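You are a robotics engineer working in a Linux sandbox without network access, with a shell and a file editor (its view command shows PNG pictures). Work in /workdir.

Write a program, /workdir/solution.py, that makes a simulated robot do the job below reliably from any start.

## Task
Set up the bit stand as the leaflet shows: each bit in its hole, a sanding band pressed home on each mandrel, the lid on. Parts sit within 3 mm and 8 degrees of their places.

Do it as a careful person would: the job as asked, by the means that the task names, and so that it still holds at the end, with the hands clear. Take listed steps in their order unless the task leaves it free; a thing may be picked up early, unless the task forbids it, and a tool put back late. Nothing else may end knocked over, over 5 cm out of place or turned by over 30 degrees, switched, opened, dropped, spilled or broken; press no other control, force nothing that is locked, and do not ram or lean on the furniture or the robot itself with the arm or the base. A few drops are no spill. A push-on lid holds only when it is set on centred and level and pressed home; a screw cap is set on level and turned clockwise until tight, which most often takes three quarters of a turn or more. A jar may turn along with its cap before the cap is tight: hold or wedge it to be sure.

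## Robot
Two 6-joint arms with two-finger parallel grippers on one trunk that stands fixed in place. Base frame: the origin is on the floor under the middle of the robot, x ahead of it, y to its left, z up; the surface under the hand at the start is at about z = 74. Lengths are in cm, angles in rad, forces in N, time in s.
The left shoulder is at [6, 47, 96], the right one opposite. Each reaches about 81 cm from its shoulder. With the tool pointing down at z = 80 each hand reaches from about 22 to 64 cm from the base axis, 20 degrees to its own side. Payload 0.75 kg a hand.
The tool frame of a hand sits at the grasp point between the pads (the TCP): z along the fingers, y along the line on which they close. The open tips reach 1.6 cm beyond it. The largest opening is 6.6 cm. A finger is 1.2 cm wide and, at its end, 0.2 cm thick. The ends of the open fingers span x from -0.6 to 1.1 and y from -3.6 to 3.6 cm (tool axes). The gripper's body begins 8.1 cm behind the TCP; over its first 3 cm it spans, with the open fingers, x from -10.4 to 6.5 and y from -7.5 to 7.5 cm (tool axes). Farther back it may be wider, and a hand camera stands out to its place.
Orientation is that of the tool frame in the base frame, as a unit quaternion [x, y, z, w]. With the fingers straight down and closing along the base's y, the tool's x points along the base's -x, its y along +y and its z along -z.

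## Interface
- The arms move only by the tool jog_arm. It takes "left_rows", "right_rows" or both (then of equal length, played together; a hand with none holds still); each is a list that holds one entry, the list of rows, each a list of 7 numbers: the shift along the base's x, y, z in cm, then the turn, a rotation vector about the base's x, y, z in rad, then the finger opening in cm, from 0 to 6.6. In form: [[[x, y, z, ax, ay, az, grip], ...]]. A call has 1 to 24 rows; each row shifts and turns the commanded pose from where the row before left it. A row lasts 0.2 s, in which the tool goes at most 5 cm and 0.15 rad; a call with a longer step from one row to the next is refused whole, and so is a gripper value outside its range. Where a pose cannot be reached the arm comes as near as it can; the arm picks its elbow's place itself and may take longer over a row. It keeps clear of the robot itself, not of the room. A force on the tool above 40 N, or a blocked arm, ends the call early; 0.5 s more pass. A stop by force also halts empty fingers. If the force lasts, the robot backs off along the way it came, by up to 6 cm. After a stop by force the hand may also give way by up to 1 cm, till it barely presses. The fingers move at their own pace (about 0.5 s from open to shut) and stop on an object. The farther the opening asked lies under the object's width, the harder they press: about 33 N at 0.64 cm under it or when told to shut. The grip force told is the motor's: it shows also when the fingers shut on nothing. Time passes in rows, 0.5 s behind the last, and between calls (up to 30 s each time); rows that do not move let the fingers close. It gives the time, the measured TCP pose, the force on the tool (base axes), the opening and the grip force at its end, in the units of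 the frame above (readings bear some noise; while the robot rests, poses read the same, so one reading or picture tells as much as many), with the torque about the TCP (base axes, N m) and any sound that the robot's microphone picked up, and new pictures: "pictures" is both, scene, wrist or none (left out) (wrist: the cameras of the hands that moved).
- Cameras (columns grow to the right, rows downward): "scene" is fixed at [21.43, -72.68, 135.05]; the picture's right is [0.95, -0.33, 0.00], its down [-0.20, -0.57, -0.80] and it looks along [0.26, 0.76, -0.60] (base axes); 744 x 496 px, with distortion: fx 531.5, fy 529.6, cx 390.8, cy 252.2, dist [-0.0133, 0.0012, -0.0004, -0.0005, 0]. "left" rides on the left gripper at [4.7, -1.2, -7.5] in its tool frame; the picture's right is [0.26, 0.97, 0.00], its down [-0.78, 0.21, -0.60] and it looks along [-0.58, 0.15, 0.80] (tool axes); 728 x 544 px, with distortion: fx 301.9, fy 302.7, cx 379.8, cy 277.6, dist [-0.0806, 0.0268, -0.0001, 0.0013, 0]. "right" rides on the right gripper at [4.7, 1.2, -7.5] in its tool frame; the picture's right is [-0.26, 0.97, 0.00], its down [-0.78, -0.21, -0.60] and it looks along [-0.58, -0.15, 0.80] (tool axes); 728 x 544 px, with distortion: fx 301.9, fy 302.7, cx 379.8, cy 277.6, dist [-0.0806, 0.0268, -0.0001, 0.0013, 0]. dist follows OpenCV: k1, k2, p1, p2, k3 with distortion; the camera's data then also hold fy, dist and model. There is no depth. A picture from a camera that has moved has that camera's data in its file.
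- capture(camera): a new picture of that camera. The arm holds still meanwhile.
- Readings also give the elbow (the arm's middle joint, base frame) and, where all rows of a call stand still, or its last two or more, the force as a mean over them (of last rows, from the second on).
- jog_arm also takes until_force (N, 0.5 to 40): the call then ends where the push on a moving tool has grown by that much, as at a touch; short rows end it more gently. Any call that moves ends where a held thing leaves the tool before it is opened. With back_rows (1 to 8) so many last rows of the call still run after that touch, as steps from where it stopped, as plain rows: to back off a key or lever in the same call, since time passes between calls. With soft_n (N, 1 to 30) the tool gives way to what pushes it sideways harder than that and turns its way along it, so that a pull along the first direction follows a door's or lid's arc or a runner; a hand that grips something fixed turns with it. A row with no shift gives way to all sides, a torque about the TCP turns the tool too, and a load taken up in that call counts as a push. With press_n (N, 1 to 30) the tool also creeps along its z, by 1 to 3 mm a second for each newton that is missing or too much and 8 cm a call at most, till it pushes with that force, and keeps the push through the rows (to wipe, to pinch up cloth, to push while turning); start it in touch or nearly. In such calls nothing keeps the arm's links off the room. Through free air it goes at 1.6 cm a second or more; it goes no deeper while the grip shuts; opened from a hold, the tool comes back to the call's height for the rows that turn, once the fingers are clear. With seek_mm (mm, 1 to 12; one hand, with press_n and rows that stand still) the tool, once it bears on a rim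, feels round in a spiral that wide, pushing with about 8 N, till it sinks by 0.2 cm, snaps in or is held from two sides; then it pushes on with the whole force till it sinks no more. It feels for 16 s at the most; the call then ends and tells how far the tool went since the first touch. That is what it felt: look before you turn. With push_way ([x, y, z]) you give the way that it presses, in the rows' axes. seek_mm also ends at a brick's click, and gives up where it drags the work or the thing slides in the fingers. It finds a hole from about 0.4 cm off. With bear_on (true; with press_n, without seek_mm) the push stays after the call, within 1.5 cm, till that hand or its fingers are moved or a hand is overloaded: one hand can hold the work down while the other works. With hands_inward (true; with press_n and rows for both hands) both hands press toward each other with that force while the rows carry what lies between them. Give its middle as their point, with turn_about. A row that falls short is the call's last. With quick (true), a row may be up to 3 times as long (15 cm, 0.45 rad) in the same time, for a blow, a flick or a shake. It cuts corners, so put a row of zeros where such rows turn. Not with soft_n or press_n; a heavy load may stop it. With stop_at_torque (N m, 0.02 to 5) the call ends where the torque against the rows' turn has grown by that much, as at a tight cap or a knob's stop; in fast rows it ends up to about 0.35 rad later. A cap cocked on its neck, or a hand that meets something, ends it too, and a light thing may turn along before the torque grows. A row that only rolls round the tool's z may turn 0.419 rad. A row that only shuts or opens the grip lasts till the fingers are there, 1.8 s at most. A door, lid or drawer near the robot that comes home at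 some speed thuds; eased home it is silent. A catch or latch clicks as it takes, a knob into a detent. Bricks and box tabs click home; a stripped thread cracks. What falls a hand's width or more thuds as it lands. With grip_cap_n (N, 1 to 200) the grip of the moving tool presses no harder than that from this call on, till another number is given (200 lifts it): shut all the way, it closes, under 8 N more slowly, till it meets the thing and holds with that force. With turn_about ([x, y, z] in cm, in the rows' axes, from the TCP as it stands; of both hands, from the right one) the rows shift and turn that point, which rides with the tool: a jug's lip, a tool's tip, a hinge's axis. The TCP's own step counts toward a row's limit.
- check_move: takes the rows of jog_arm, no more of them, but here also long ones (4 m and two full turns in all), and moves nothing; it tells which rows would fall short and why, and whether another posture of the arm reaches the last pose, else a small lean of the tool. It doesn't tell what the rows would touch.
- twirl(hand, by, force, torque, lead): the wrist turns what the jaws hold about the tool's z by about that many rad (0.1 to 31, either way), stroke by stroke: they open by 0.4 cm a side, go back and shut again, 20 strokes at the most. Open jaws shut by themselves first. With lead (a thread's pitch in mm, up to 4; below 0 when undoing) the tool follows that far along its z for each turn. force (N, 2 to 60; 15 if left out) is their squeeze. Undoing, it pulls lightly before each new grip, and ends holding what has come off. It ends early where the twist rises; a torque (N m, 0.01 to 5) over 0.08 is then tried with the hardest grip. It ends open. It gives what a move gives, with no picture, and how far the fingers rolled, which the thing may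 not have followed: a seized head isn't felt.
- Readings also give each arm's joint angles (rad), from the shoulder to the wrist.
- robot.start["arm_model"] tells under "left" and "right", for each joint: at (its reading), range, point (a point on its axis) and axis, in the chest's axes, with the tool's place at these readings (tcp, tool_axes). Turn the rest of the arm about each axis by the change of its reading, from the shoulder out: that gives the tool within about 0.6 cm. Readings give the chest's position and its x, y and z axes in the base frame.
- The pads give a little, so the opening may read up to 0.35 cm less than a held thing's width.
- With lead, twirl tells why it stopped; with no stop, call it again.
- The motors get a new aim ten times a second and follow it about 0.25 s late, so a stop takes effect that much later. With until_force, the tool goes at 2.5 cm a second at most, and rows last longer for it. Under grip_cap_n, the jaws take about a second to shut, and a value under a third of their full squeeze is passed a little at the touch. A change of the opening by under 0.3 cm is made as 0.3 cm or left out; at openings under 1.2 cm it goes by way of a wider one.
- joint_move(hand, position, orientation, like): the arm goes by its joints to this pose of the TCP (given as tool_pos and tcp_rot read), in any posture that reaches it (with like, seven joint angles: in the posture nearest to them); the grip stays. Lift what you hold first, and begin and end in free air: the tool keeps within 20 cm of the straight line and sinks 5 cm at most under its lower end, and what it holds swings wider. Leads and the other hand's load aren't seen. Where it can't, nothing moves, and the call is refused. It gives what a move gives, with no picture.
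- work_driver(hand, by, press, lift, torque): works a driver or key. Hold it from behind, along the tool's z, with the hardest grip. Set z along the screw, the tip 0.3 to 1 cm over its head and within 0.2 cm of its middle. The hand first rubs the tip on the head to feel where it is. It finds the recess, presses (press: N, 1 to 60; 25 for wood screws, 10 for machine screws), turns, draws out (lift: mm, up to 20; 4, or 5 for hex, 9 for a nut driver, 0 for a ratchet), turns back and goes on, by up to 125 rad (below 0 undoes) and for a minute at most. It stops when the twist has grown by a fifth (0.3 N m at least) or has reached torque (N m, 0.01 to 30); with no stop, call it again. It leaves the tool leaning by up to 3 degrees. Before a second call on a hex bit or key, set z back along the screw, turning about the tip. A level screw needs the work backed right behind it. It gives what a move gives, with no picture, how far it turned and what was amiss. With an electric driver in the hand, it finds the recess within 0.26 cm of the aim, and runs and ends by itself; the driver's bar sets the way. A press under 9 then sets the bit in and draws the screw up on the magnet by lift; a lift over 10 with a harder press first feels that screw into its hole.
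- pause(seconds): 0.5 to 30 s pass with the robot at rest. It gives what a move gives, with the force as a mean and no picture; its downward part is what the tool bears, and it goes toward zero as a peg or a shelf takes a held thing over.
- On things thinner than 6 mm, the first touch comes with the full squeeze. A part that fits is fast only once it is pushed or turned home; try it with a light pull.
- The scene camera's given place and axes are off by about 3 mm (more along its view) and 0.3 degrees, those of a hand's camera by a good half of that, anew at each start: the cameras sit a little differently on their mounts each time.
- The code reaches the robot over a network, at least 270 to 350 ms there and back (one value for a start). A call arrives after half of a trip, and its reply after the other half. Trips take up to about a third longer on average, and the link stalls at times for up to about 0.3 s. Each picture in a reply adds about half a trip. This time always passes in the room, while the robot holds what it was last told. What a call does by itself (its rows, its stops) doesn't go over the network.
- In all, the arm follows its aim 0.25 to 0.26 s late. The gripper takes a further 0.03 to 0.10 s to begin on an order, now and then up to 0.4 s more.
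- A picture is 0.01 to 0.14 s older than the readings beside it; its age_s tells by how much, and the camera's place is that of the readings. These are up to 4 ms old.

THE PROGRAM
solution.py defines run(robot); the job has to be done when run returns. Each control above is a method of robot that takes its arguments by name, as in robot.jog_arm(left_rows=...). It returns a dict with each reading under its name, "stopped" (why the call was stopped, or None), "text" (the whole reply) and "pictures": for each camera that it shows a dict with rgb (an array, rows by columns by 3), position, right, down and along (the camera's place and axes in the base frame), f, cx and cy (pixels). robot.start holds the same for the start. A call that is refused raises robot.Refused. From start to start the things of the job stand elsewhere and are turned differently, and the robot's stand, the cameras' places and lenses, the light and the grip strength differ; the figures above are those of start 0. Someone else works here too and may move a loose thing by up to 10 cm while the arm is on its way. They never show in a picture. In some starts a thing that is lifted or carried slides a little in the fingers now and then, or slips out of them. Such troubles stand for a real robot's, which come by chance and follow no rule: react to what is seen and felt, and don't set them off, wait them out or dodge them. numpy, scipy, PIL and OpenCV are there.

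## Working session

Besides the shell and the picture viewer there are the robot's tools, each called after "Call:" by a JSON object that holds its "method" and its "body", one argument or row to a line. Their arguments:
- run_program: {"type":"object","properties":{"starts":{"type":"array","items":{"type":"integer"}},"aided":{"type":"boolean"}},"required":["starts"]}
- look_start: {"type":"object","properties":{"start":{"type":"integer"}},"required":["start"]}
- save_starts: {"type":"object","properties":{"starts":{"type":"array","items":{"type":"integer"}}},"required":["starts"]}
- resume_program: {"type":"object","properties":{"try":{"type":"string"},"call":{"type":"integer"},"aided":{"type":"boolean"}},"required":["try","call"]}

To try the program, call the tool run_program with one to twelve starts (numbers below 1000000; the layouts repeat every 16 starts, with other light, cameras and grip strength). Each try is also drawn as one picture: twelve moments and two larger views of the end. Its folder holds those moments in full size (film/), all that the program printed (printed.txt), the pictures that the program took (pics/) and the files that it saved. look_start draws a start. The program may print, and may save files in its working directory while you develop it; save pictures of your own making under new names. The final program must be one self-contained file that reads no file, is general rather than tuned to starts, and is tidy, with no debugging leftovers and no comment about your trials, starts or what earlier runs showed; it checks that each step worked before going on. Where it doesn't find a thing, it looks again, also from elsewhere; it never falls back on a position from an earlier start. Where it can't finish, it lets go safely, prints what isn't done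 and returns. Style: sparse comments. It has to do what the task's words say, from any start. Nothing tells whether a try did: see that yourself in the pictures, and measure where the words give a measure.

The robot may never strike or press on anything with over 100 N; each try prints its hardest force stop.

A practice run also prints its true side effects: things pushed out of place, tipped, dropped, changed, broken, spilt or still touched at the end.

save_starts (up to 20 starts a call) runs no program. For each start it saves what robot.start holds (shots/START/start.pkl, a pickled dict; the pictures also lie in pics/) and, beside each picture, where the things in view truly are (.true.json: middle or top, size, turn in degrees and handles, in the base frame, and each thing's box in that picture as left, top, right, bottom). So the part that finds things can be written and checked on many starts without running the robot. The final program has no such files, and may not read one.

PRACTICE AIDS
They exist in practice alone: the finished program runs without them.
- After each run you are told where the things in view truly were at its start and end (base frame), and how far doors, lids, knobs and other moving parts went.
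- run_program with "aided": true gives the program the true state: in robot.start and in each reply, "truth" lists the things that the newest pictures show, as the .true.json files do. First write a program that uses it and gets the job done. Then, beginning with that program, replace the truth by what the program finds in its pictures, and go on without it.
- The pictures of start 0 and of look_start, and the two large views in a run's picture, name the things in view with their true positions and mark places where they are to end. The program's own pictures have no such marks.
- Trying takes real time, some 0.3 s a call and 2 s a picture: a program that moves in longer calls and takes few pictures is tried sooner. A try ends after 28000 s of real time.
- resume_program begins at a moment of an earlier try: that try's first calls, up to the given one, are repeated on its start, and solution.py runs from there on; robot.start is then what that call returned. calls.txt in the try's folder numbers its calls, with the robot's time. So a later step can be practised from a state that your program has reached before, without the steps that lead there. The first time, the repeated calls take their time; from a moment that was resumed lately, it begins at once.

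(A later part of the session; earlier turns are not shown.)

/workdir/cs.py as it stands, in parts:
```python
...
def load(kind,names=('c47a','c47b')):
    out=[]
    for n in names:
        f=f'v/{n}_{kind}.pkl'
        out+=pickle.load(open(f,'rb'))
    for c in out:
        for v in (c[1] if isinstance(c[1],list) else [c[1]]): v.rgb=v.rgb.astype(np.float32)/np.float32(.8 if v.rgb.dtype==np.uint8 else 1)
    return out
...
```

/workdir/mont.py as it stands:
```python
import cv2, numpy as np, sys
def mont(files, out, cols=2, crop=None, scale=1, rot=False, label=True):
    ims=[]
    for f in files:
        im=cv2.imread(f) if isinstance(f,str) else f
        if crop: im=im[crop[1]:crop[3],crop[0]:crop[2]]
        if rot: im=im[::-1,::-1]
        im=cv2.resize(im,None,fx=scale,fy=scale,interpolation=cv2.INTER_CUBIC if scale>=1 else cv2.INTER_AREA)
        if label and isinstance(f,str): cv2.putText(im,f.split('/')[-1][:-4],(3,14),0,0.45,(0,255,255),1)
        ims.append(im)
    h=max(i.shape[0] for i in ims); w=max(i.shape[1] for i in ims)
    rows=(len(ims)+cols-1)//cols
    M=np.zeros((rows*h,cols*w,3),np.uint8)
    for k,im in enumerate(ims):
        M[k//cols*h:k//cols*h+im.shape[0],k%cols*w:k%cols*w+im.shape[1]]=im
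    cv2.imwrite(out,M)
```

```bash
cd /workdir && grep -n "chose\|=====" runs/054_start39/out.txt | sed -n 18,32p | cut -c1-150; cat > u14.py <<'E'
import pickle,sys,numpy as np
np.set_printoptions(precision=2,suppress=True,linewidth=200)
L=pickle.load(open(f'runs/{sys.argv[1]}/log.pkl','rb'))
a,b=int(sys.argv[2]),int(sys.argv[3])
for i in range(a,b):
    n,k,r,_=L[i]
    for side in ('left','right'):
        rows=k.get(side+'_rows')
        if not rows: continue
        rows=np.array(rows[0])
        print(i,side[0],len(rows),rows[:,:3].sum(0),rows[:,3:6].sum(0),'|',r[side+'_tool_pos'],np.delete(r[side+'_joint angles'],2).round(2),r[side+'_contact_force'],r[side+'_grip_width'],'PIC'*bool(k.get('pictures')),(r['stopped'] or '')[:30])
        extra=[l for l in r['text'].split('\n') if any(w in l for w in ('short','reach','clear','itself','posture'))]
        if extra: print('     ',extra)
E
python u14.py 054_start39 1352 1378 | cut -c1-330
```

```text
270:   chose pink band left staged tilt 0.76 open 2.0 at [44.   12.93 79.  ] call 1001
287:   chose pink band right direct tilt 0.84 open 1.9 at [32.93  7.89 74.41] call 1058
326:===== blue call 1247 t 1917 real 873 cpu 34
329:   chose blue band right staged tilt 0.84 open 2.4 at [54.35 -0.46 74.41] call 1250
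346:   chose blue band left direct tilt 0.72 open 1.9 at [45.34 -5.19 74.41] call 1307
365:===== blue call 1375 t 2113 real 955 cpu 38
371:   chose blue band left direct tilt 0.72 open 1.9 at [32.99 27.77 74.41] call 1394
406:   chose blue band left staged tilt 0.92 open 2.0 at [41.65 15.12 79.  ] call 1519
424:   chose blue band left direct tilt 0.72 open 1.9 at [32.9  16.23 74.41] call 1581
460:===== flame call 1708 t 2623 real 1181 cpu 46
461:   chose flame left direct tilt 0.28 open 2.0 at [51.34 33.19 75.  ] call 1708
496:===== carbide call 1884 t 2860 real 1577 cpu 71
497:   chose carbide left direct tilt 0.28 open 2.0 at [48.56 40.88 75.  ] call 1884
528:===== polisher call 2028 t 3107 real 2126 cpu 114
529:   chose polisher left direct tilt 0.28 open 2.0 at [47.02 30.21 75.  ] call 2028
1352 l 1 [0. 0. 0.] [0. 0. 0.] | [44.18, -3.92, 75.07] [ 0.84  0.96  1.26  0.81  0.4  -1.2 ] [-5.2, 8.2, 9.8] 1.92 PIC 
1353 l 3 [0. 0. 0.] [0. 0. 0.] | [44.01, -4.11, 75.02] [ 0.84  0.96  1.26  0.82  0.4  -1.2 ] [-3.2, 4.1, 8.4] 0.73  
1354 l 1 [-0.08 -0.01  0.85] [-0. -0. -0.] | [44.0, -4.11, 75.03] [ 0.84  0.96  1.26  0.82  0.4  -1.2 ] [4.7, -5.6, 1.5] 0.73  
1355 l 1 [ 0.06 -0.06  0.25] [-0. -0.  0.] | [44.0, -4.08, 75.03] [ 0.84  0.96  1.26  0.8   0.4  -1.19] [2.9, -4.7, 0.7] 0.73  
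1356 l 2 [ 0.01 -0.02  0.5 ] [0. 0. 0.] | [43.96, -3.97, 75.04] [ 0.84  0.96  1.26  0.79  0.41 -1.18] [5.9, -5.6, -3.2] 0.73  
1357 l 2 [ 0.05 -0.08  0.5 ] [0. 0. 0.] | [43.91, -3.79, 75.06] [ 0.84  0.95  1.26  0.78  0.42 -1.16] [4.1, -6.0, -3.6] 0.73  
1358 l 2 [ 0.09 -0.19  0.5 ] [0. 0. 0.] | [43.92, -3.62, 75.05] [ 0.84  0.95  1.26  0.75  0.42 -1.14] [2.0, -2.3, -4.8] 0.73  
1359 l 2 [ 0.1  -0.29  0.5 ] [0. 0. 0.] | [43.93, -3.64, 75.26] [ 0.84  0.95  1.25  0.72  0.44 -1.11] [-0.5, 0.1, -4.1] 0.73  
1360 l 2 [ 0.11 -0.27  0.5 ] [0. 0. 0.] | [44.15, -3.91, 75.73] [ 0.84  0.95  1.23  0.7   0.45 -1.08] [-0.8, 1.4, -4.5] 0.73  
1361 l 2 [-0.01 -0.1   0.5 ] [0. 0. 0.] | [44.22, -4.07, 76.28] [ 0.84  0.94  1.23  0.68  0.46 -1.06] [1.3, -0.5, -4.4] 0.73  
1362 l 2 [-0.04  0.    0.94] [0. 0. 0.] | [44.22, -4.12, 77.24] [ 0.84  0.92  1.23  0.66  0.47 -1.03] [0.4, -0.8, -4.5] 0.73  
1363 r 23 [ 3.62 39.89 -5.66] [ 0.61 -0.43  0.99] | [30.94, 8.24, 95.38] [ 1.05  0.49  1.41  0.53  0.59 -0.72] [-3.4, -7.1, 0.7] 2.34  
      ['right hand out of reach, approached as far as the arm can: row 20 (row 20: the arm would meet the other arm; short by 0.4 cm and 0.017 rad)']
1364 r 8 [-0.16  0.78 -2.32] [ 0.03 -0.01  0.01] | [30.98, 8.41, 95.51] [ 1.05  0.49  1.4   0.54  0.59 -0.73] [-2.6, -4.4, 0.3] 2.34  
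      ['right hand out of reach, approached as far as the arm can: row 4 (row 4: the arm would meet the other arm; short by 0.3 cm and 0.017 rad)']
1365 l 1 [ 0.04 -0.1   1.1 ] [-0.01 -0.01 -0.  ] | [44.34, -4.38, 78.55] [ 0.84  0.9   1.23  0.65  0.48 -1.03] [2.8, -2.2, -4.2] 0.73  
1366 l 2 [-0.03  0.09  0.5 ] [0. 0. 0.] | [44.39, -4.52, 79.28] [ 0.84  0.89  1.23  0.65  0.49 -1.03] [5.4, -5.2, -4.8] 0.73  
1367 l 2 [-0.06  0.18  0.5 ] [0. 0. 0.] | [44.31, -4.45, 79.86] [ 0.84  0.87  1.23  0.64  0.49 -1.02] [6.4, -7.2, -4.0] 0.73  
1368 l 4 [-0.01  0.14  1.5 ] [0. 0. 0.] | [44.27, -4.39, 81.35] [ 0.84  0.84  1.24  0.62  0.51 -0.99] [5.1, -6.4, -5.3] 0.73  
1369 l 24 [-17.04  37.4   16.6 ] [0.6  0.38 0.89] | [40.14, 5.98, 85.64] [ 0.78  0.56  1.5   0.36  0.82 -0.54] [-3.0, 3.0, 0.2] 0.73  stopped in row 12 (left hand):
1370 l 20 [-12.42  26.79  12.61] [0.38 0.02 0.69] | [28.18, 32.29, 99.52] [ 0.67 -0.35  2.15 -0.12  1.24  0.27] [0.8, -0.7, 2.3] 0.73  
1371 r 15 [ 9.77 -0.12 -1.74] [-0.25  0.11 -0.46] | [40.52, 8.94, 94.25] [1.01 0.82 0.78 0.02 1.04 0.04] [3.2, 5.8, 1.1] 2.34  
1372 r 1 [0. 0. 0.] [0. 0. 0.] | [40.49, 8.92, 94.05] [1.01 0.82 0.78 0.02 1.03 0.04] [4.6, 6.8, 0.5] 2.34 PIC 
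1373 r 21 [  5.71 -34.84  -0.94] [-0.21  0.45 -1.02] | [46.34, -25.77, 94.09] [0.48 0.34 1.52 0.02 1.22 0.56] [2.8, 1.9, 1.6] 2.34  
1374 r 1 [0. 0. 0.] [0. 0. 0.] | [46.33, -25.79, 94.05] [0.48 0.34 1.52 0.02 1.22 0.56] [3.0, 1.8, 1.8] 2.34 PIC 
1375 l 24 [  0.78  -6.25 -12.31] [-0.74  0.14 -0.86] | [29.01, 26.03, 87.14] [ 0.33  0.09  2.32  0.86  0.94 -1.64] [1.6, -0.1, 1.7] 0.73  
1376 l 17 [ 2.69  2.82 -9.31] [-0.12 -0.31 -0.09] | [31.45, 28.88, 77.81] [ 0.19  0.4   2.43  1.35  0.73 -2.63] [-0.3, 1.5, 1.9] 0.73  
1377 l 1 [ 0.16  0.14 -0.3 ] [0. 0. 0.] | [31.26, 28.93, 77.37] [ 0.18  0.42  2.43  1.36  0.73 -2.64] [-3.3, 0.1, 2.8] 0.73  
```

```bash
cd /workdir && cat src/b_shapes.py; cat src/a_geometry.py | head -50; ls runs/054_start39/film
```

```text
# ---------------------------------------------------------------- shapes of things

class Shape:
    """Convex pieces as (vertices, layer, colour of inside minus outside). Higher layers hide lower ones."""

    def __init__(self, pieces):
        self.pieces = pieces
        self.V = np.vstack([p[0] for p in pieces])
        self.first = np.cumsum([0] + [len(p[0]) for p in pieces])
        self.sharp = np.ones(len(self.V))


def hue(*rgb):
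    return np.r_[unit(np.array(rgb, float)), 0]


ANY = np.array([0, 0, 0, 1.0])
BRIGHT, DARK, COPPER, LABEL = hue(1, 1, 1), hue(-1, -1, -1), hue(1, -0.4, -0.6), hue(0.1, -1, -0.5)

RIM, SEAT, DECK = 1.81, 1.9, 2.6
FOAM, SLOT_DEPTH, BORE_DEPTH = 2.4, 1.4, 1.6
TRAY = 0.8
LID_TOP, KNOB_TOP = 4.2, 5.8
BAND_LENGTH, BAND_RADIUS, BAND_BORE = 1.26, 0.41, 0.32
LENGTH = {'mandrel': 4.0, 'flame': 4.2, 'carbide': 4.1, 'polisher': 4.3, 'brush': 4.22, 'band': BAND_LENGTH, 'lid': KNOB_TOP}
FLANGE = 2.74
SHANK = 0.1175
BACK_ROW = [(x, 1.7) for x in (-5.1, -1.7, 1.7, 5.1)]
FRONT_ROW = [(x, -1.7) for x in (-5.1, -1.7, 1.7, 5.1)]
SLOTS = [(x, y) for y in (2, -2) for x in (-5.4, -1.8, 1.8, 5.4)]
PEGS = [(x, -5.8) for x in (-5.4, -1.8, 1.8, 5.4)]

# The leaflet's plan, left to right as seen from the label.
BAND_ORDER = ['brown', 'yellow', 'pink', 'blue']
BIT_ORDER = ['flame', 'carbide', 'polisher', 'brush']

# Logarithms of red and of blue over green.
TINTS = {'brown': (0.29, -0.15), 'yellow': (0.14, -0.89), 'pink': (0.34, 0.11), 'blue': (-0.32, 0.29),
         'lid': (0.2, -0.06), 'label': (0.54, 0.18), 'carbide': (0.21, -0.84), 'polisher': (-0.68, -0.3),
         'brush': (0.33, 0.56), 'flame': (0.013, -0.024), 'mandrel': (-0.003, 0.006)}

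HEADS = {
    'mandrel': [lathe((2.66, 0.41), (FLANGE, 0.41)), lathe((FLANGE, 0.305), (3.78, 0.305), (4.0, 0.228))],
    'flame': [lathe((2.72, 0.13), (2.99, 0.29), (3.3, 0.325), (3.72, 0.25), (4.06, 0.15), (4.2, 0.03))],
    'carbide': [lathe((2.8, 0.35), (4.02, 0.35), (4.1, 0.28))],
    'polisher': [lathe((2.7, 0.35), (2.96, 0.47), (3.53, 0.41), (4.04, 0.25), (4.3, 0.13))],
    'brush': [lathe((2.7, 0.22), (4.22, 0.49))],
}

# How a bit lies: the height of its axis at the foot, and its slope.
REST = {'mandrel': (0.67, -0.097), 'flame': (0.12, 0.06), 'carbide': (0.35, 0), 'polisher': (0.78, -0.105), 'brush': (0.12, 0.088)}


def bit_shape(kind, sunk):
    head = BRIGHT + 1.6 * ANY if kind == 'flame' else 2 * ANY
    return Shape([(lathe((sunk, SHANK), (2.75, SHANK)), 0, 3 * ANY)] + [(V, 0, head) for V in HEADS[kind]])


def band_shape(colour):
    rgb = np.exp(np.insert(TINTS[colour], 1, 0))
    return Shape([(lathe((0, BAND_RADIUS), (BAND_LENGTH, BAND_RADIUS)), 0, 1.5 * hue(*rgb - rgb.mean()) + 0.5 * ANY)])


def bore(at, eye):
    """The dark of a countersunk hole as it shows from the eye, drawn on the deck."""
    P = ring(0.136, DECK - 0.135, at, 12)
    P += (eye - P) * 0.135 / max(eye[2] - P[0, 2], 0.5)
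    d = P[:, :2] - at
    P[:, :2] = at + d * np.minimum(1, 0.275 / norm(d))[:, None]
    return P


def base_shape(eye):
    pieces = [(slab(8, 4.6, (0, RIM)), 0, 3 * COPPER + 0.3 * ANY),
              (np.vstack([slab(7.15, 3.75, (RIM, DECK - 0.03), 0.4), slab(7.12, 3.72, [DECK], 0.4)]), 1, 0.3 * ANY - 3 * COPPER),
              (slab(7.135, 3.735, [DECK - 0.015], 0.4), 2, 1.5 * BRIGHT),
              (slab(1.495, 0.29, [DECK + 0.02], at=(0, -3.1)), 3, 3 * LABEL)]
    shape = Shape(pieces + [(bore(h, eye), 3, 1.5 * DARK) for h in BACK_ROW + FRONT_ROW])
    for start in shape.first[:2]:
        shape.sharp[start:start + 20] = 0.05  # shadows blur the lower edges
    return shape


def board_shape():
    return Shape([(slab(9, 5.5, (0, 0.79), 1.0), 0, DARK), (slab(7.2, 3.395, (0.79, FOAM)), 1, DARK),
                  (slab(7.2, 3.395, [FOAM]), 2, ANY)] + [(ring(0.255, FOAM, s, 12), 3, DARK) for s in SLOTS])


def tray_shape():
    pegs = [(lathe((TRAY, 0.28), (1.2, 0.28)) + [*at, 0], 1, DARK) for at in PEGS]
    return Shape([(slab(9.5, 8.5, (0, TRAY), 1.0), 0, DARK)] + pegs)


def lid_shape():
    neck, head = lathe((LID_TOP, 0.7), (4.8, 0.7)), lathe((4.8, 0.9), (KNOB_TOP - 0.1, 0.9), (KNOB_TOP, 0.81))
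    hood = np.vstack([slab(7.54, 4.14, (0, LID_TOP - 0.17), 0.3), slab(7.38, 3.98, [LID_TOP - 0.01], 0.14)])
    return Shape([(hood, 0, 3 * DARK), (neck, 1, 3 * COPPER), (head, 1, 3 * COPPER)])


def finger_pieces(opening):
    wedge = np.array([[0.85, 0, 1.58], [-0.14, 0, 1.53], [0.85, 0.18, 1.58], [-0.14, 0.18, 1.53],
                      [-2.73, 0.72, -5.57], [-2.73, 2.9, -5.57], [2.05, 0.7, -4.57], [2.05, 2.91, -4.57]])
    boss = np.vstack([ring(1.28, y, (1.45, -5.04))[:, [0, 2, 1]] for y in (0.81, 2.65)])
    block = np.array(list(itertools.product((-2.3, 2.7), (0.8, 2.6), (-5.6, -7.0))))
    return [((V + [0, opening / 2, 0]) * [1, side, 1], 0, DARK) for side in (-1, 1) for V in (wedge, boss, block)]


def box(x, y, z):
    return np.array(list(itertools.product(x, y, z)), float)


BODY = [box((-2.8, 2.8), (-7.5, 7.5), (-11, -7.2)), box((2, 6.5), (-3, 3), (-11, -7)),
        box((-10.4, -2), (-2.8, 2.8), (-14, -8.1)), box((-3.5, 3.5), (-4, 4), (-24, -11))]


def hand_shape(opening):
    return Shape(finger_pieces(opening) + [(V, 0, DARK) for V in BODY])


@functools.lru_cache(None)
def hand_cloud(opening):
    """Points over the hand, and the room that each of them should keep."""
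    points = []
    for V, _, _ in finger_pieces(opening)[::3]:
        for t in (0, 0.06, 0.14, 0.24, 0.36, 0.5, 0.66, 0.83, 1):
            a, b, c, d = V[:4] * (1 - t) + V[[6, 4, 7, 5]] * t
            points += [a, b, c, d, (c + d) / 2]
    points += [p for V, _, _ in finger_pieces(opening)[1::3] for p in V[::4]]
    for V in BODY:
        low, high = V.min(0), V.max(0)
        grid = box(*[np.linspace(a, b, int((b - a) / 2.2) + 2) for a, b in zip(low, high)])
        points += list(grid[((grid == low) | (grid == high)).any(1)])
    points = np.array(points)
    return points, np.clip(0.1 * (1.5 - points[:, 2]), 0, 0.7)


"""Sets up the bit stand: mandrels, sanding bands, the other bits, then the lid."""
import contextlib
import copy
import functools
import itertools

import cv2
import numpy as np
from scipy.optimize import linear_sum_assignment
from scipy.spatial import ConvexHull, cKDTree
from scipy.spatial.transform import Rotation

TABLE = 74.0
UP = np.array([0.0, 0.0, 1.0])


# ---------------------------------------------------------------- geometry

def norm(v):
    return np.linalg.norm(v, axis=-1)


def unit(v):
    return v / np.maximum(norm(v), 1e-12)[..., None]


def turn(v):
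    return cv2.Rodrigues(np.asarray(v, float))[0]


def rotvec(R):
    return Rotation.from_matrix(R).as_rotvec()


def rz(a):
    c, s = np.cos(a), np.sin(a)
    return np.array([[c, -s, 0], [s, c, 0], [0, 0, 1.0]])


def ry(a):
    c, s = np.cos(a), np.sin(a)
    return np.array([[c, 0, s], [0, 1.0, 0], [-s, 0, c]])


def wrap(a, period=2 * np.pi):
    return (a + period / 2) % period - period / 2


def bearing(v):
    return np.arctan2(v[1], v[0])
00_0s.png
01_86s.png
02_205s.png
03_403s.png
04_755s.png
05_1032s.png
06_1566s.png
07_2136s.png
08_2769s.png
09_3247s.png
10_3790s.png
11_4404s.png
```

View /workdir/runs/054_start39/film.png

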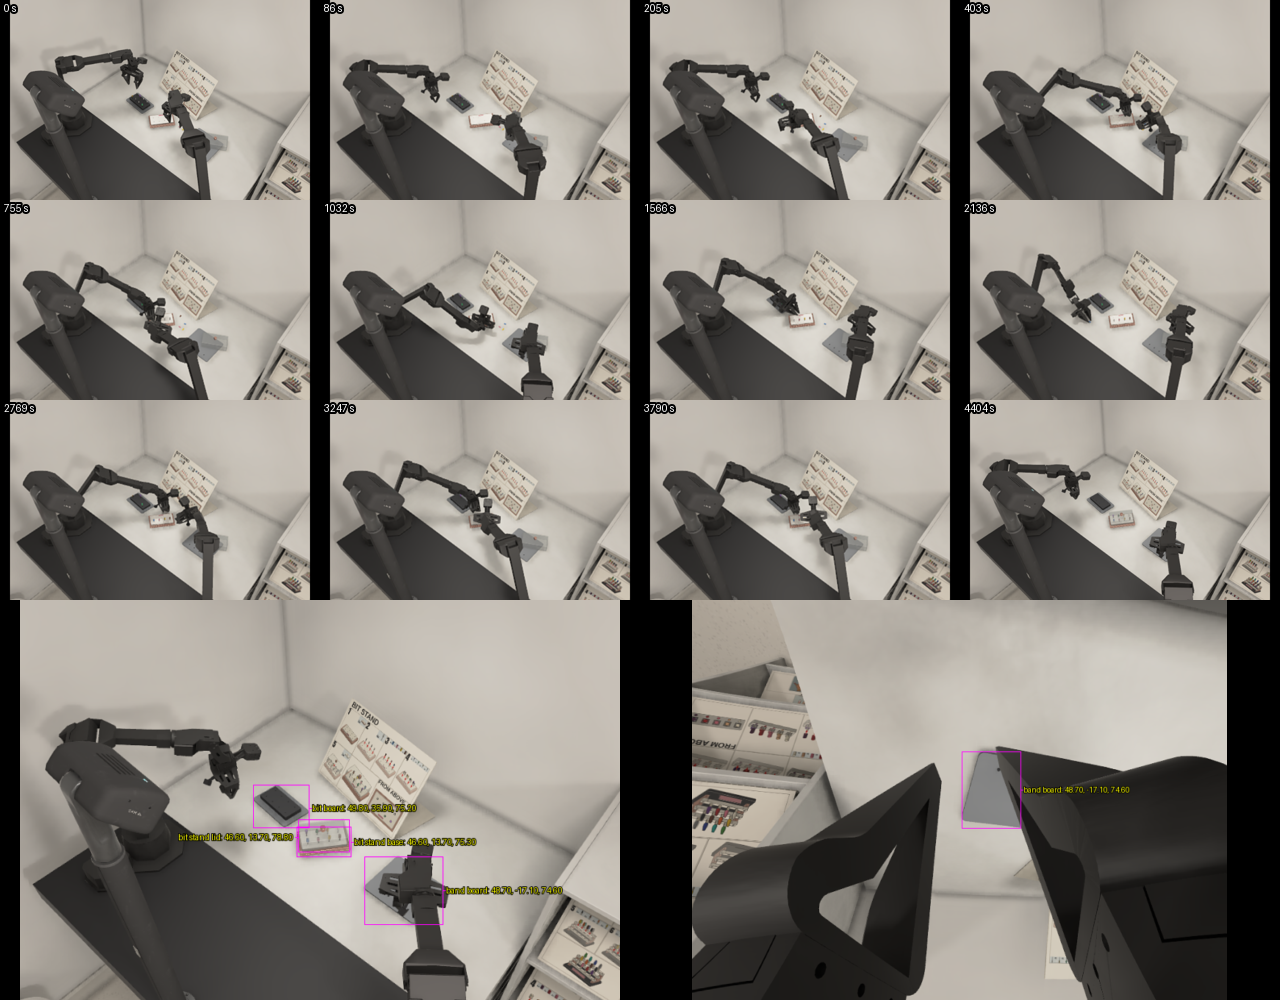

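```bash
cd /workdir && grep -n -B10 -A6 "finds no place" runs/054_start40/out.txt | cut -c1-200; grep -h "base" runs/054_start40/printed.txt | head -3
```

```text
284-   trace pink band 0.97 -0.00 axis [-0.14  0.99  0.  ] mid [ 37.3  -12.41  74.41] None [([36.9, -12.2, 74.4], 90, 8.0)] #120
285-   sink True [0.94 1.31 0.3 ] push 0.5 calls 14
286-   trace pink band 1.00 -0.13 axis [-0.14  0.99  0.  ] mid [ 37.35 -12.48  74.41] None [([36.9, -12.2, 74.4], 90, 8.0)] #121
287-   sink False [ 0.91 -2.43 10.73] push 4.6 calls 8
288-   trace pink band 1.00 -0.02 axis [-0.15  0.99  0.  ] mid [ 37.29 -12.33  74.41] None [([36.9, -12.2, 74.4], 90, 8.0)] #122
289-   lift 1.9 [ 0.54 -0.16 19.2 ]
290-   sink False [ 0.45 -0.32 10.1 ] push 9.8 calls 13
291-   trace pink band 1.00 -0.01 axis [-0.14  0.99  0.  ] mid [ 37.31 -12.32  74.41] None [([36.9, -12.2, 74.4], 90, 8.0)] #123
292-   grip 0 {'grip_cap_n': 24} 0.73 23.3
293-   lift 2.2 [-0.47 -1.17 21.36]
294:Trying again: the right hand finds no place to look from.
295-   lift 4.0 [ 0.68 -0.13 40.19]
296-===== pink call 1248 t 1929 real 860 cpu 33
297-   refine mandrel 0.76 axis [-0.04  0.    1.  ] t [1.68 1.69 1.  ]  #124
298-   shown mandrel True right #124
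299:Trying again: the right hand finds no place to look from.
300-   lift 4.0 [ 0.71 -0.22 39.49]
301-===== pink call 1270 t 1983 real 892 cpu 36
302-   sink False [0.8  0.37 9.97] push 3.8 calls 10
303-   grip 1.83 {} 1.75 0.2
304-   lift 3.0 [ 1.19 -1.27 29.97]
305-   trace pink band 0.42 -0.08 axis [0. 0. 1.] mid [33.2  28.68 74.63] None [([32.9, 28.5, 74.4], 90, -14.0)] #125
--
350-   trace blue band 1.00 0.01 axis [1.   0.06 0.  ] mid [50.06  0.08 74.41] None [([49.8, 0.1, 74.4], 90, -86.0)] #149
351-   sink True [-0.95  0.39  0.2 ] push 0.7 calls 14
352-   trace blue band 1.00 -0.12 axis [1.   0.07 0.  ] mid [50.15  0.1  74.41] None [([49.8, 0.1, 74.4], 90, -86.0)] #150
353-   sink False [ 0.96 -2.36 10.86] push 4.4 calls 7
354-   trace blue band 1.00 0.11 axis [1.   0.06 0.  ] mid [49.95  0.05 74.41] None [([49.8, 0.1, 74.4], 90, -86.0)] #151
355-   lift 1.9 [ 0.51  0.03 18.61]
356-   sink False [ 0.04 -1.27 10.05] push 5.4 calls 11
357-   trace blue band 0.99 0.18 axis [1.   0.06 0.  ] mid [49.94  0.02 74.41] None [([49.8, 0.1, 74.4], 90, -86.0)] #152
358-   grip 0 {'grip_cap_n': 24} 0.73 25.3
359-   lift 2.2 [ 0.05  0.4  20.88]
360:Trying again: the right hand finds no place to look from.
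361-   lift 4.0 [ 0.7  -0.52 40.35]
362-===== blue call 1494 t 2336 real 1038 cpu 44
363-   refine mandrel 0.81 axis [ 0.04 -0.02  1.  ] t [5.12 1.7  1.  ]  #153
364-   shown mandrel True right #153
365-   refine blue band 0.93 axis [ 0.01 -0.04  1.  ] t [-0.02  0.    1.88] ('R', array([ 0.73, -0.01, -0.69]), 'w', 0.73, 'true', [([46.8, 17.0, 82.3], 4)]) #154
366-   refine mandrel 0.75 axis [ 0.03 -0.01  1.  ] t [5.12 1.7  1.  ]  #155
```

```bash
cd /workdir && grep -n -B22 -A16 "Trying" runs/054_start47/out.txt | cut -c1-180
```

```text
332-   refine mandrel 0.74 axis [ 0.02 -0.01  1.  ] t [1.7 1.7 1. ]  #144
333-   refine mandrel 0.49 axis [0.01 0.01 1.  ] t [1.7  1.7  1.39]  #145
334-   refine mandrel 0.53 axis [-0.  0.  1.] t [1.69 1.71 1.84]  #146
335-  RISEN False h 0.95 true [0.0] w 0.73
336-   sink False [ 0.88  0.25 10.35] push 3.9 calls 7
337-   grip 1.83 {} 1.81 0.0
338-   lift 3.0 [ 1.02  2.92 33.34]
339-   trace pink band 0.37 0.11 axis [0. 0. 1.] mid [36.82  4.72 74.63] None [([37.4, 4.0, 74.4], 90, -180.0)] #147
340-   trace pink band 1.00 0.06 axis [-0.03  1.    0.  ] mid [36.95  4.65 74.41] None [([37.4, 4.0, 74.4], 90, -180.0)] #148
341-   chose pink band left direct tilt 0.78 open 1.9 at [36.97  4.03 74.41] call 1300
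342-   trace pink band 0.54 1.14 axis [0. 0. 1.] mid [36.91  4.8  74.63] None [([37.4, 4.0, 74.4], 90, -180.0)] #149
343-   trace pink band 1.00 -0.17 axis [-0.02  1.    0.  ] mid [36.96  4.48 74.41] None [([37.4, 4.0, 74.4], 90, -180.0)] #150
344-   trace pink band 1.00 -0.18 axis [-0.02  1.    0.  ] mid [36.96  4.48 74.41] None [([37.4, 4.0, 74.4], 90, -180.0)] #151
345-   align pink band 1.00 [ 0.21 -1.31 -1.01] #152
346-   trace pink band 1.00 -0.02 axis [-0.02  1.    0.  ] mid [36.97  4.48 74.41] None [([37.4, 4.0, 74.4], 90, -180.0)] #153
347-   sink True [ 0.11 -1.42 -0.78] push 1.1 calls 11
348-   trace pink band 1.00 -0.11 axis [-0.03  1.    0.  ] mid [36.96  4.49 74.41] None [([37.4, 4.0, 74.4], 90, -180.0)] #154
349-   sink False [ 0.33  0.09 10.13] push 7.6 calls 6
350-   trace pink band 1.00 -0.07 axis [-0.03  1.    0.  ] mid [36.94  4.53 74.41] None [([37.4, 4.0, 74.4], 90, -180.0)] #155
351-   grip 0 {'grip_cap_n': 24} 0.5 22.0
352-   grip 1.9 {} 1.92 0.0
353-   lift 3.0 [ 3.69 -1.12 29.36]
354:Trying again: the fingers got no good hold of the pink band.
355-   lift 4.0 [-1.9   1.15 38.99]
356-===== pink call 1343 t 2140 real 960 cpu 44
357-   trace pink band 0.18 0.01 axis [-0.28  0.96  0.  ] mid [42.34  1.42 74.41] None [] #156
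358-   trace pink band 0.36 0.08 axis [0. 0. 1.] mid [45.57  4.5  77.23] base [] #157
359-   trace pink band 0.39 -0.27 axis [-0.94  0.34  0.  ] mid [45.73  4.45 77.01] base [] #158
360-   trace pink band 0.13 -0.02 axis [-0.53  0.85 -0.  ] mid [56.76  8.39 74.41] None [] #159
361-   trace pink band 0.19 -0.00 axis [-0.97  0.23  0.  ] mid [62.94 10.86 74.41] None [] #160
362-   SOUND ['heard: thud']
363-   trace pink band 0.44 -0.04 axis [0. 0. 1.] mid [57.64 10.63 74.63] None [([58.2, 9.4, 74.4], 90, -98.0)] #161
364-   trace pink band 0.74 -0.14 axis [ 1.   -0.06  0.  ] mid [57.59 10.48 74.41] None [([58.2, 9.4, 74.4], 90, -98.0)] #162
365:Trying again: the pink is not to be seen well.
366-===== pink call 1373 t 2223 real 1001 cpu 48
367-   trace pink band 0.35 0.11 axis [0. 0. 1.] mid [57.69 10.55 74.63] None [([58.2, 9.4, 74.4], 90, -98.0)] #163
368-   trace pink band 0.39 0.22 axis [0.61 0.79 0.  ] mid [57.82 10.31 74.41] None [([58.2, 9.4, 74.4], 90, -98.0)] #164
369-   trace pink band 0.38 0.19 axis [0. 0. 1.] mid [57.71 10.48 74.63] None [([58.2, 9.4, 74.4], 90, -98.0)] #165
370-   trace pink band 0.42 0.02 axis [0.55 0.84 0.  ] mid [57.95 10.38 74.41] None [([58.2, 9.4, 74.4], 90, -98.0)] #166
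371-   trace pink band 0.35 -0.05 axis [0. 0. 1.] mid [57.78 10.65 74.63] None [([58.2, 9.4, 74.4], 90, -98.0)] #167
372-   trace pink band 0.61 -0.13 axis [ 1.   -0.07  0.  ] mid [57.68 10.4  74.41] None [([58.2, 9.4, 74.4], 90, -98.0)] #168
373:Trying again: no hand can get at the pink band.
374-   lift 4.0 [ 1.09 -0.79 38.14]
375-===== pink call 1393 t 2266 real 1019 cpu 50
376-   trace pink band 0.74 0.12 axis [0. 0. 1.] mid [57.68 10.41 74.63] None [([58.2, 9.4, 74.4], 90, -98.0)] #169
377-   trace pink band 0.70 0.12 axis [ 0.99 -0.12  0.  ] mid [57.68 10.41 74.41] None [([58.2, 9.4, 74.4], 90, -98.0)] #170
378-   chose pink band left staged tilt 0.20 open 2.0 at [57.68 10.41 74.  ] call 1395
379-   trace pink band 0.38 0.23 axis [0. 0. 1.] mid [57.95 10.33 74.63] None [([58.2, 9.4, 74.4], 90, -98.0)] #171
380-   trace pink band 0.65 -0.15 axis [ 1.  -0.1  0. ] mid [57.92 10.24 74.41] None [([58.2, 9.4, 74.4], 90, -98.0)] #172
381-   trace pink band 0.41 0.18 axis [0. 0. 1.] mid [57.95 10.33 74.63] None [([58.2, 9.4, 74.4], 90, -98.0)] #173
382-   align pink band 0.41 [-0.56  0.24  1.26] #174
383-   trace pink band 0.38 0.15 axis [0. 0. 1.] mid [57.96 10.33 74.63] None [([58.2, 9.4, 74.4], 90, -98.0)] #175
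384-   sink True [-1.76  0.77 -4.42] push 1.2 calls 17
385-   trace pink band 0.39 0.08 axis [0. 0. 1.] mid [57.76 10.44 74.63] None [([58.2, 9.4, 74.4], 90, -98.0)] #176
386-   sink True [ 1.84 -1.34 -1.08] push 5.9 calls 4
387-   centre [-1.98 -0.02  1.56] [-1.98 -0.02  1.56] 0
388-   lift 2.1 [ 3.14 -1.81 26.67]
389-   sink True [-0.27  0.2  -3.15] push -3.8 calls 2
```

```bash
cd /workdir && cat u5.py; python u14.py 054_start47 1322 1350 | cut -c1-200; sed -n 389,420p runs/054_start47/out.txt | cut -c1-170
```

```text
import pickle,sys,numpy as np,cv2
from mont import mont
L=pickle.load(open(f'runs/{sys.argv[1]}/log.pkl','rb'))
ims=[]
for c in map(int,sys.argv[3:]):
    while not L[c][1].get('pictures'): c-=1
    im=L[c][2]['pictures'][sys.argv[2]]['rgb'][::-1,::-1,::-1].copy()
    im=cv2.resize(im[250:500,200:500],None,fx=1.5,fy=1.5,interpolation=cv2.INTER_CUBIC)
    cv2.putText(im,str(c),(3,14),0,0.5,(0,255,255),1); ims.append(im)
mont(ims,'v/a.png',3)
1322 l 3 [0. 0. 0.] [0. 0. 0.] | [37.55, 5.0, 75.74] [ 0.76  0.71  1.82  1.58  0.47 -2.18] [-4.8, 4.1, 8.3] 0.5  
1323 l 3 [0. 0. 0.] [0. 0. 0.] | [37.62, 4.98, 75.75] [ 0.75  0.71  1.81  1.58  0.47 -2.18] [-3.3, 3.5, 7.8] 1.92  
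1324 l 1 [-0.03  0.04  0.73] [-0.   -0.01 -0.  ] | [37.62, 4.98, 75.77] [ 0.75  0.71  1.81  1.58  0.47 -2.18] [4.1, -4.7, 0.8] 1.92  
1325 l 1 [ 0.06 -0.06  0.21] [-0. -0.  0.] | [37.6, 5.01, 75.77] [ 0.75  0.71  1.81  1.57  0.46 -2.17] [3.6, -3.9, -2.2] 1.93  
1326 l 2 [ 0.01 -0.02  0.5 ] [0. 0. 0.] | [37.43, 5.22, 75.78] [ 0.75  0.71  1.82  1.55  0.46 -2.15] [3.3, -3.7, -4.1] 1.95  
1327 l 2 [ 0.13 -0.17  0.5 ] [0. 0. 0.] | [37.33, 5.38, 75.84] [ 0.75  0.7   1.82  1.51  0.46 -2.11] [1.9, -0.4, -5.1] 1.95  
1328 l 2 [ 0.21 -0.29  0.5 ] [0. 0. 0.] | [37.47, 5.3, 76.16] [ 0.75  0.7   1.81  1.48  0.46 -2.07] [0.5, 0.2, -4.5] 1.95  
1329 l 2 [ 0.13 -0.26  0.5 ] [0. 0. 0.] | [37.81, 5.03, 76.52] [ 0.75  0.69  1.8   1.44  0.46 -2.03] [0.6, -0.6, -4.7] 1.95  
1330 l 2 [-0.07 -0.12  0.5 ] [0. 0. 0.] | [37.89, 4.88, 77.08] [ 0.76  0.68  1.79  1.41  0.46 -2.  ] [1.5, 0.0, -3.5] 1.95  
1331 l 4 [-0.11 -0.04  1.5 ] [0. 0. 0.] | [38.07, 4.65, 78.9] [ 0.76  0.64  1.79  1.35  0.46 -1.93] [4.9, -3.5, -5.2] 1.95  
1332 l 1 [-0.01 -0.15  0.97] [-0.01 -0.01 -0.  ] | [38.01, 4.43, 79.82] [ 0.76  0.62  1.79  1.35  0.48 -1.93] [4.4, -3.8, -4.0] 1.95  
1333 l 2 [0.04 0.14 0.5 ] [0. 0. 0.] | [37.99, 4.43, 80.31] [ 0.76  0.61  1.8   1.34  0.48 -1.91] [4.4, -3.4, -4.9] 1.95  
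1334 l 2 [0.05 0.13 0.5 ] [0. 0. 0.] | [38.02, 4.54, 80.88] [ 0.75  0.6   1.8   1.32  0.48 -1.89] [4.3, -4.0, -5.0] 1.95  
1335 l 4 [0.03 0.06 1.5 ] [0. 0. 0.] | [37.95, 4.64, 82.14] [ 0.75  0.56  1.8   1.25  0.49 -1.81] [2.4, -1.7, -4.2] 1.95  
1336 l 2 [ 0.09 -0.05  0.85] [0. 0. 0.] | [37.91, 4.65, 82.92] [ 0.75  0.55  1.8   1.22  0.5  -1.78] [2.1, -2.5, -4.4] 1.95  
1337 l 23 [10.04  9.09  9.29] [0.42 0.17 0.54] | [48.29, 13.39, 93.42] [ 0.63  0.46  1.38  0.13  0.97 -0.35] [3.3, -2.1, 1.1] 1.95  
1338 l 1 [0. 0. 0.] [0. 0. 0.] | [48.29, 13.41, 93.38] [ 0.63  0.46  1.39  0.13  0.97 -0.35] [3.1, -2.1, 0.7] 1.95 PIC 
1339 l 15 [-0.44 21.53  4.96] [0.1  0.12 0.38] | [47.7, 34.9, 98.43] [ 0.26  0.16  1.64  0.07  1.16 -0.31] [3.9, -0.7, 1.3] 1.95  
1340 l 1 [0. 0. 0.] [0. 0. 0.] | [47.69, 34.9, 98.38] [ 0.26  0.16  1.64  0.07  1.16 -0.31] [3.4, -1.1, 0.4] 1.95 PIC 
1341 r 15 [18.98  8.    0.14] [ 0.08 -0.06  0.59] | [45.39, -24.7, 99.19] [ 0.47  0.27  1.45  0.1   1.34 -0.49] [0.5, 0.0, 1.9] 1.83  
1342 r 1 [0. 0. 0.] [0. 0. 0.] | [45.39, -24.7, 99.12] [ 0.47  0.27  1.45  0.1   1.34 -0.49] [1.1, -0.2, 2.5] 1.83 PIC 
1343 l 22 [ -9.98 -31.59 -14.08] [-0.   -0.01 -0.62] | [38.04, 3.4, 84.89] [ 0.92  0.64  1.35  0.07  0.95 -0.28] [0.3, 0.8, 2.1] 1.95  
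1344 l 1 [0. 0. 0.] [0. 0. 0.] | [38.03, 3.41, 84.86] [ 0.92  0.64  1.35  0.07  0.95 -0.28] [0.6, -0.3, 1.8] 1.95 PIC 
1345 l 22 [ 2.58 -2.57 -0.12] [-0.1  -0.07  1.15] | [40.52, 0.88, 84.74] [ 1.    0.75  1.16 -0.26  1.02  1.11] [1.3, -0.5, 2.2] 1.95  
1346 l 1 [0. 0. 0.] [0. 0. 0.] | [40.51, 0.89, 84.69] [ 1.    0.75  1.17 -0.26  1.01  1.11] [-0.8, -0.9, 2.4] 1.95 PIC 
1347 l 21 [10.99  8.05  1.12] [ 0.08  0.08 -0.81] | [51.42, 8.84, 85.78] [ 0.69  0.82  0.98  0.04  1.14 -0.16] [1.8, -0.7, 2.7] 1.95  
1348 l 1 [0. 0. 0.] [0. 0. 0.] | [51.41, 8.85, 85.68] [ 0.69  0.82  0.98  0.04  1.13 -0.16] [2.1, -0.9, 1.5] 1.95 PIC 
1349 l 14 [ 4.26 -0.8  -0.73] [-0.1  -0.1   0.61] | [55.72, 8.06, 85.02] [ 0.7   0.91  0.86 -0.13  1.05  0.54] [0.2, -0.3, 3.1] 1.95  
   sink True [-0.27  0.2  -3.15] push -3.8 calls 2
   centre [1.   0.02 3.01] [1.   0.02 3.01] 0
   lift 2.1 [ 2.06 -1.5  25.2 ]
   sink True [-0.76  0.38 -1.08] push -1.4 calls 1
   centre [ 1.04 -0.13  0.89] [ 1.04 -0.13  0.89] 0
   grip 0 {'grip_cap_n': 24} 0.73 22.1
   lift 2.2 [ 1.02 -1.44 23.65]
   sink False [ 2.78 -1.6   7.32] push 7.4 calls 10
   grip 1.83 {} 1.83 0.0
   lift 3.0 [ 2.72 -1.48 33.34]
   trace pink band 0.62 -0.14 axis [0. 0. 1.] mid [44.77 16.12 74.63] None [([45.4, 15.4, 74.4], 90, -130.0)] #177
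   trace pink band 1.00 0.25 axis [-0.77  0.64  0.  ] mid [44.72 16.16 74.41] None [([45.4, 15.4, 74.4], 90, -130.0)] #178
   chose pink band left staged tilt 0.24 open 1.9 at [45.2  15.75 74.41] call 1460
   trace pink band 0.61 -1.26 axis [0. 0. 1.] mid [44.59 16.25 74.63] None [([45.4, 15.4, 74.4], 90, -130.0)] #179
   trace pink band 0.98 0.10 axis [-0.78  0.63  0.  ] mid [44.71 16.15 74.41] None [([45.4, 15.4, 74.4], 90, -130.0)] #180
   trace pink band 0.97 0.10 axis [-0.78  0.63  0.  ] mid [44.71 16.15 74.41] None [([45.4, 15.4, 74.4], 90, -130.0)] #181
   align pink band 0.98 [-0.39  0.23  0.84] #182
   trace pink band 0.98 0.01 axis [-0.78  0.63  0.  ] mid [44.71 16.15 74.41] None [([45.4, 15.4, 74.4], 90, -130.0)] #183
   sink True [-0.61 -0.68 -0.19] push -1.0 calls 13
   trace pink band 0.98 -0.09 axis [-0.78  0.63  0.  ] mid [44.73 16.11 74.41] None [([45.4, 15.4, 74.4], 90, -130.0)] #184
   sink False [-1.36  1.61 10.41] push 10.7 calls 5
   trace pink band 0.93 -0.02 axis [-0.78  0.63  0.  ] mid [44.71 16.15 74.41] None [([45.4, 15.4, 74.4], 90, -130.0)] #185
   grip 0 {'grip_cap_n': 24} 0.73 22.2
   lift 2.2 [ 0.42 -0.85 21.84]
   sink False [ 1.13 -0.04  9.75] push 6.8 calls 9
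   grip 1.83 {} 1.68 0.0
   lift 3.0 [ 0.84 -1.26 30.97]
   trace pink band 0.37 -0.10 axis [0. 0. 1.] mid [40.77 16.73 74.63] None [([41.4, 16.0, 74.4], 90, -166.0)] #186
   trace pink band 1.00 0.14 axis [-0.27  0.96  0.  ] mid [40.74 16.77 74.41] None [([41.4, 16.0, 74.4], 90, -166.0)] #187
   chose pink band left direct tilt 0.72 open 1.9 at [40.91 16.16 74.41] call 1510
   trace pink band 0.60 0.77 axis [0. 0. 1.] mid [40.63 16.93 74.63] None [([41.4, 16.0, 74.4], 90, -166.0)] #188
   trace pink band 1.00 -0.10 axis [-0.26  0.97  0.  ] mid [40.79 16.67 74.41] None [([41.4, 16.0, 74.4], 90, -166.0)] #189
```

```bash
cd /workdir && cat > u15.py <<'E'
import pickle,sys,numpy as np,cv2
from mont import mont
L=pickle.load(open(f'runs/{sys.argv[1]}/log.pkl','rb'))
ims=[]
for c in map(int,sys.argv[3:]):
    while not L[c][1].get('pictures') or sys.argv[2] not in L[c][2]['pictures']: c-=1
    im=L[c][2]['pictures'][sys.argv[2]]['rgb'][::-1,::-1,::-1].copy()
    im=(255*(im/255.)**0.7).astype('uint8')
    im=cv2.resize(im[130:480,170:520],None,fx=1.2,fy=1.2,interpolation=cv2.INTER_CUBIC)
    cv2.putText(im,str(c),(3,14),0,0.5,(0,255,255),1); ims.append(im)
    print(c,[(t['name'][:8],t['centre'],t['tilt'],t['yaw']) for t in L[c][2].get('truth',[]) if 'pink' in t['name']])
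mont(ims,'v/a.png',3)
E
python u15.py 054_start47 left 1314 1321 1338 1340 1344 1346
```

```text
1314 [('pink san', [37.4, 4.0, 74.4], 90, -180.0)]
1321 [('pink san', [37.4, 4.0, 74.4], 90, -180.0)]
1338 [('pink san', [49.3, 14.5, 91.0], 56, 137.0)]
1340 [('pink san', [48.0, 36.0, 96.2], 46, 158.0)]
1344 [('pink san', [39.2, 4.8, 82.4], 47, 122.0)]
1346 [('pink san', [41.4, 2.7, 82.3], 55, -167.0)]
```

View /workdir/v/a.png

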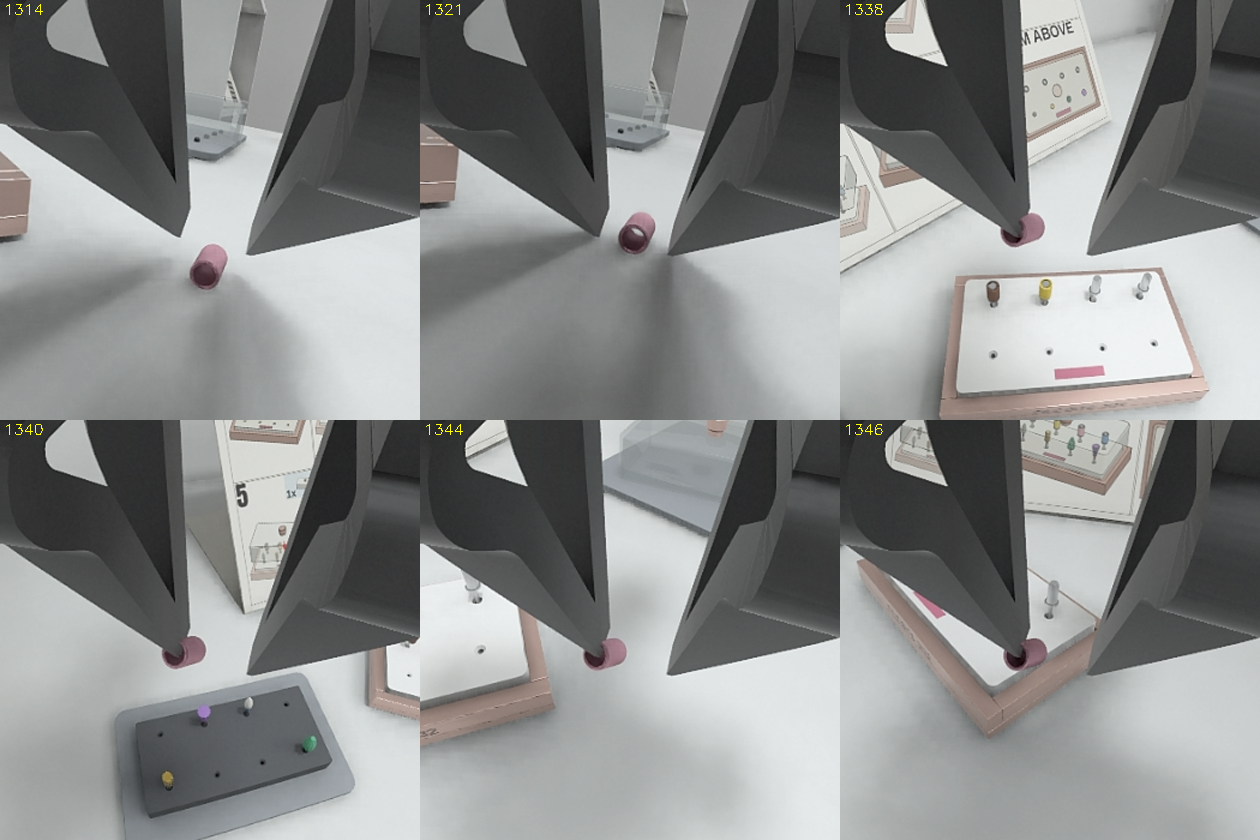

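```bash
cd /workdir && grep -n -B18 -A3 "do not get round" runs/054_start16/out.txt | cut -c1-150; grep -n -B8 -A6 "STOP" runs/054_start16/out.txt runs/054_start30/out.txt -h | cut -c1-150; grep -n -B6 -A3 "has turned" runs/054_start16/out.txt | cut -c1-190
```

```text
12-   sink True [ 0.69  0.54 -1.06] push 1.0 calls 12
13-   offset mandrel [ 0.7   0.3  -0.03] 0.71 #10
14-   sink True [-1.12  1.13 -1.93] push -0.3 calls 6
15-   offset mandrel [0.61 0.36 0.01] 0.76 #11
16-   centre [1.94 1.09 1.57] [ 2.72 -0.05  1.84] 2
17-   lift 2.1 [ 1.23 -1.39 21.86]
18-   sink True [-0.69  1.77 -0.85] push -0.1 calls 8
19-   offset mandrel [0.5  0.25 0.11] 0.78 #12
20-   centre [1.06 1.84 0.52] [2.57 0.51 1.05] 1
21-   lift 2.1 [ 0.56 -0.88 20.71]
22-   sink True [-0.23  1.09 -1.56] push 0.2 calls 8
23-   offset mandrel [0.52 0.35 0.12] 0.80 #13
24-   centre [0.94 1.29 1.15] [3.02 0.49 2.18] 3
25-   lift 2.1 [-0.48 -0.06 21.27]
26-   sink True [-0.05  2.12 -1.44] push 0.7 calls 9
27-   offset mandrel [-0.14  0.19  0.78] 0.82 #14
28-   centre [1.04 2.21 2.5 ] [3.27 0.64 2.63] 2
29-   lift 2.1 [-0.12 -0.14 19.53]
30:Trying again: the fingers do not get round the mandrel.
31-   lift 4.0 [ 0.44 -0.35 38.34]
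32-   refine mandrel 0.76 axis [-0.01 -0.01  1.  ] t [-1.78  2.01  1.08]  #15
33-   shown mandrel True left #15
219-   trace yellow band 1.00 0.03 axis [1.   0.06 0.  ] mid [ 44.33 -16.13  74.41] None [([44.3, -16.2, 74.4], 90, -87.0)] #85
220-   sink True [-0.08  0.23 -1.14] push 1.0 calls 10
221-   trace yellow band 1.00 -0.13 axis [1.   0.06 0.  ] mid [ 44.37 -16.1   74.41] None [([44.3, -16.2, 74.4], 90, -87.0)] #86
222-   sink False [ 0.48  1.22 11.13] push 5.1 calls 5
223-   trace yellow band 1.00 0.06 axis [1.   0.06 0.  ] mid [ 44.22 -16.1   74.41] None [([44.3, -16.2, 74.4], 90, -87.0)] #87
224-   lift 1.9 [-0.68 -1.88 17.14]
225-   sink False [-0.7   0.88 10.32] push 8.5 calls 8
226-   trace yellow band 1.00 0.13 axis [1.   0.06 0.  ] mid [ 44.15 -16.08  74.41] None [([44.3, -16.2, 74.4], 90, -87.0)] #88
227:   STOP stopped in row 1 (right hand): the force on the tool passed its limit at 40 N (the readings are from after the stop); the commanded pose i
228-   grip 0 {'grip_cap_n': 24} 1.64 1.0
229-   grip 1.9 {} 1.87 0.0
230-   lift 3.0 [ 0.41 -0.42 28.49]
231-Trying again: the fingers got no good hold of the yellow band.
232-   lift 4.0 [ 0.26 -0.84 38.63]
233-===== yellow call 945 t 1416 real 597 cpu 23
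--
254-   centre [-1.22  0.35 -0.38] [-1.22  0.35 -0.38] 0
255-   grip 0 {'grip_cap_n': 24} 0.74 23.4
256-   lift 1.1 [-0.08  0.1   9.28]
257-   refine mandrel 0.41 axis [ 0.02 -0.03  1.  ] t [1.69 1.71 1.  ]  #112
258-   refine mandrel 0.45 axis [ 0.03 -0.02  1.  ] t [1.69 1.72 1.38]  #113
259-   refine mandrel 0.36 axis [ 0.03 -0.02  1.  ] t [1.69 1.72 1.8 ]  #114
260-  RISEN False h 0.92 true [0.0] w 0.74
261-   sink False [ 0.24  2.08 11.59] push 4.2 calls 6
262:   STOP stopped in row 1 (right hand): the force on the tool passed its limit at 40 N (the readings are from after the stop); the commanded pose i
263-   grip 1.84 {} 1.76 0.0
264-   lift 3.0 [ 0.75  2.85 28.52]
265-   trace pink band 0.47 -0.01 axis [0. 0. 1.] mid [37.78  8.5  74.63] None [([38.4, 8.1, 74.4], 90, 126.0)] #115
266-   trace pink band 0.98 -0.07 axis [0.83 0.55 0.  ] mid [37.76  8.17 74.41] None [([38.4, 8.1, 74.4], 90, 126.0)] #116
267-   chose pink band left direct tilt 0.78 open 1.9 at [37.24  7.82 74.41] call 925
268-   trace pink band 0.59 0.46 axis [0. 0. 1.] mid [38.05  8.53 74.63] None [([38.4, 8.1, 74.4], 90, 126.0)] #117
407-   sink False [-0.44  0.45  0.92] push 5.6 calls 33
408-   lift 2.7 [ 2.12 -0.97 26.76]
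409-   sink True [ 0.24  0.64 -0.16] push 0.6 calls 13
410-   refine blue band 0.92 axis [-0.22 -0.22  0.95] t [ 0.13 -0.    2.39] ('R', array([ 0.36,  0.  , -0.93]), 'w', 0.7, 'true', [([47.6, 8.4, 80.9], 18)]) #173
411-   refine mandrel 0.75 axis [ 0.04 -0.    1.  ] t [5.11 1.72 1.  ]  #174
412-   lift 1.5 [ 0.77  0.14 12.8 ]
413:Trying again: the blue band has turned in the fingers.
414-   lift 4.0 [ 1.04  0.61 41.27]
415-===== blue call 1612 t 2397 real 1047 cpu 38
416-   sink False [ 0.05 -0.16 12.7 ] push 5.8 calls 6
```

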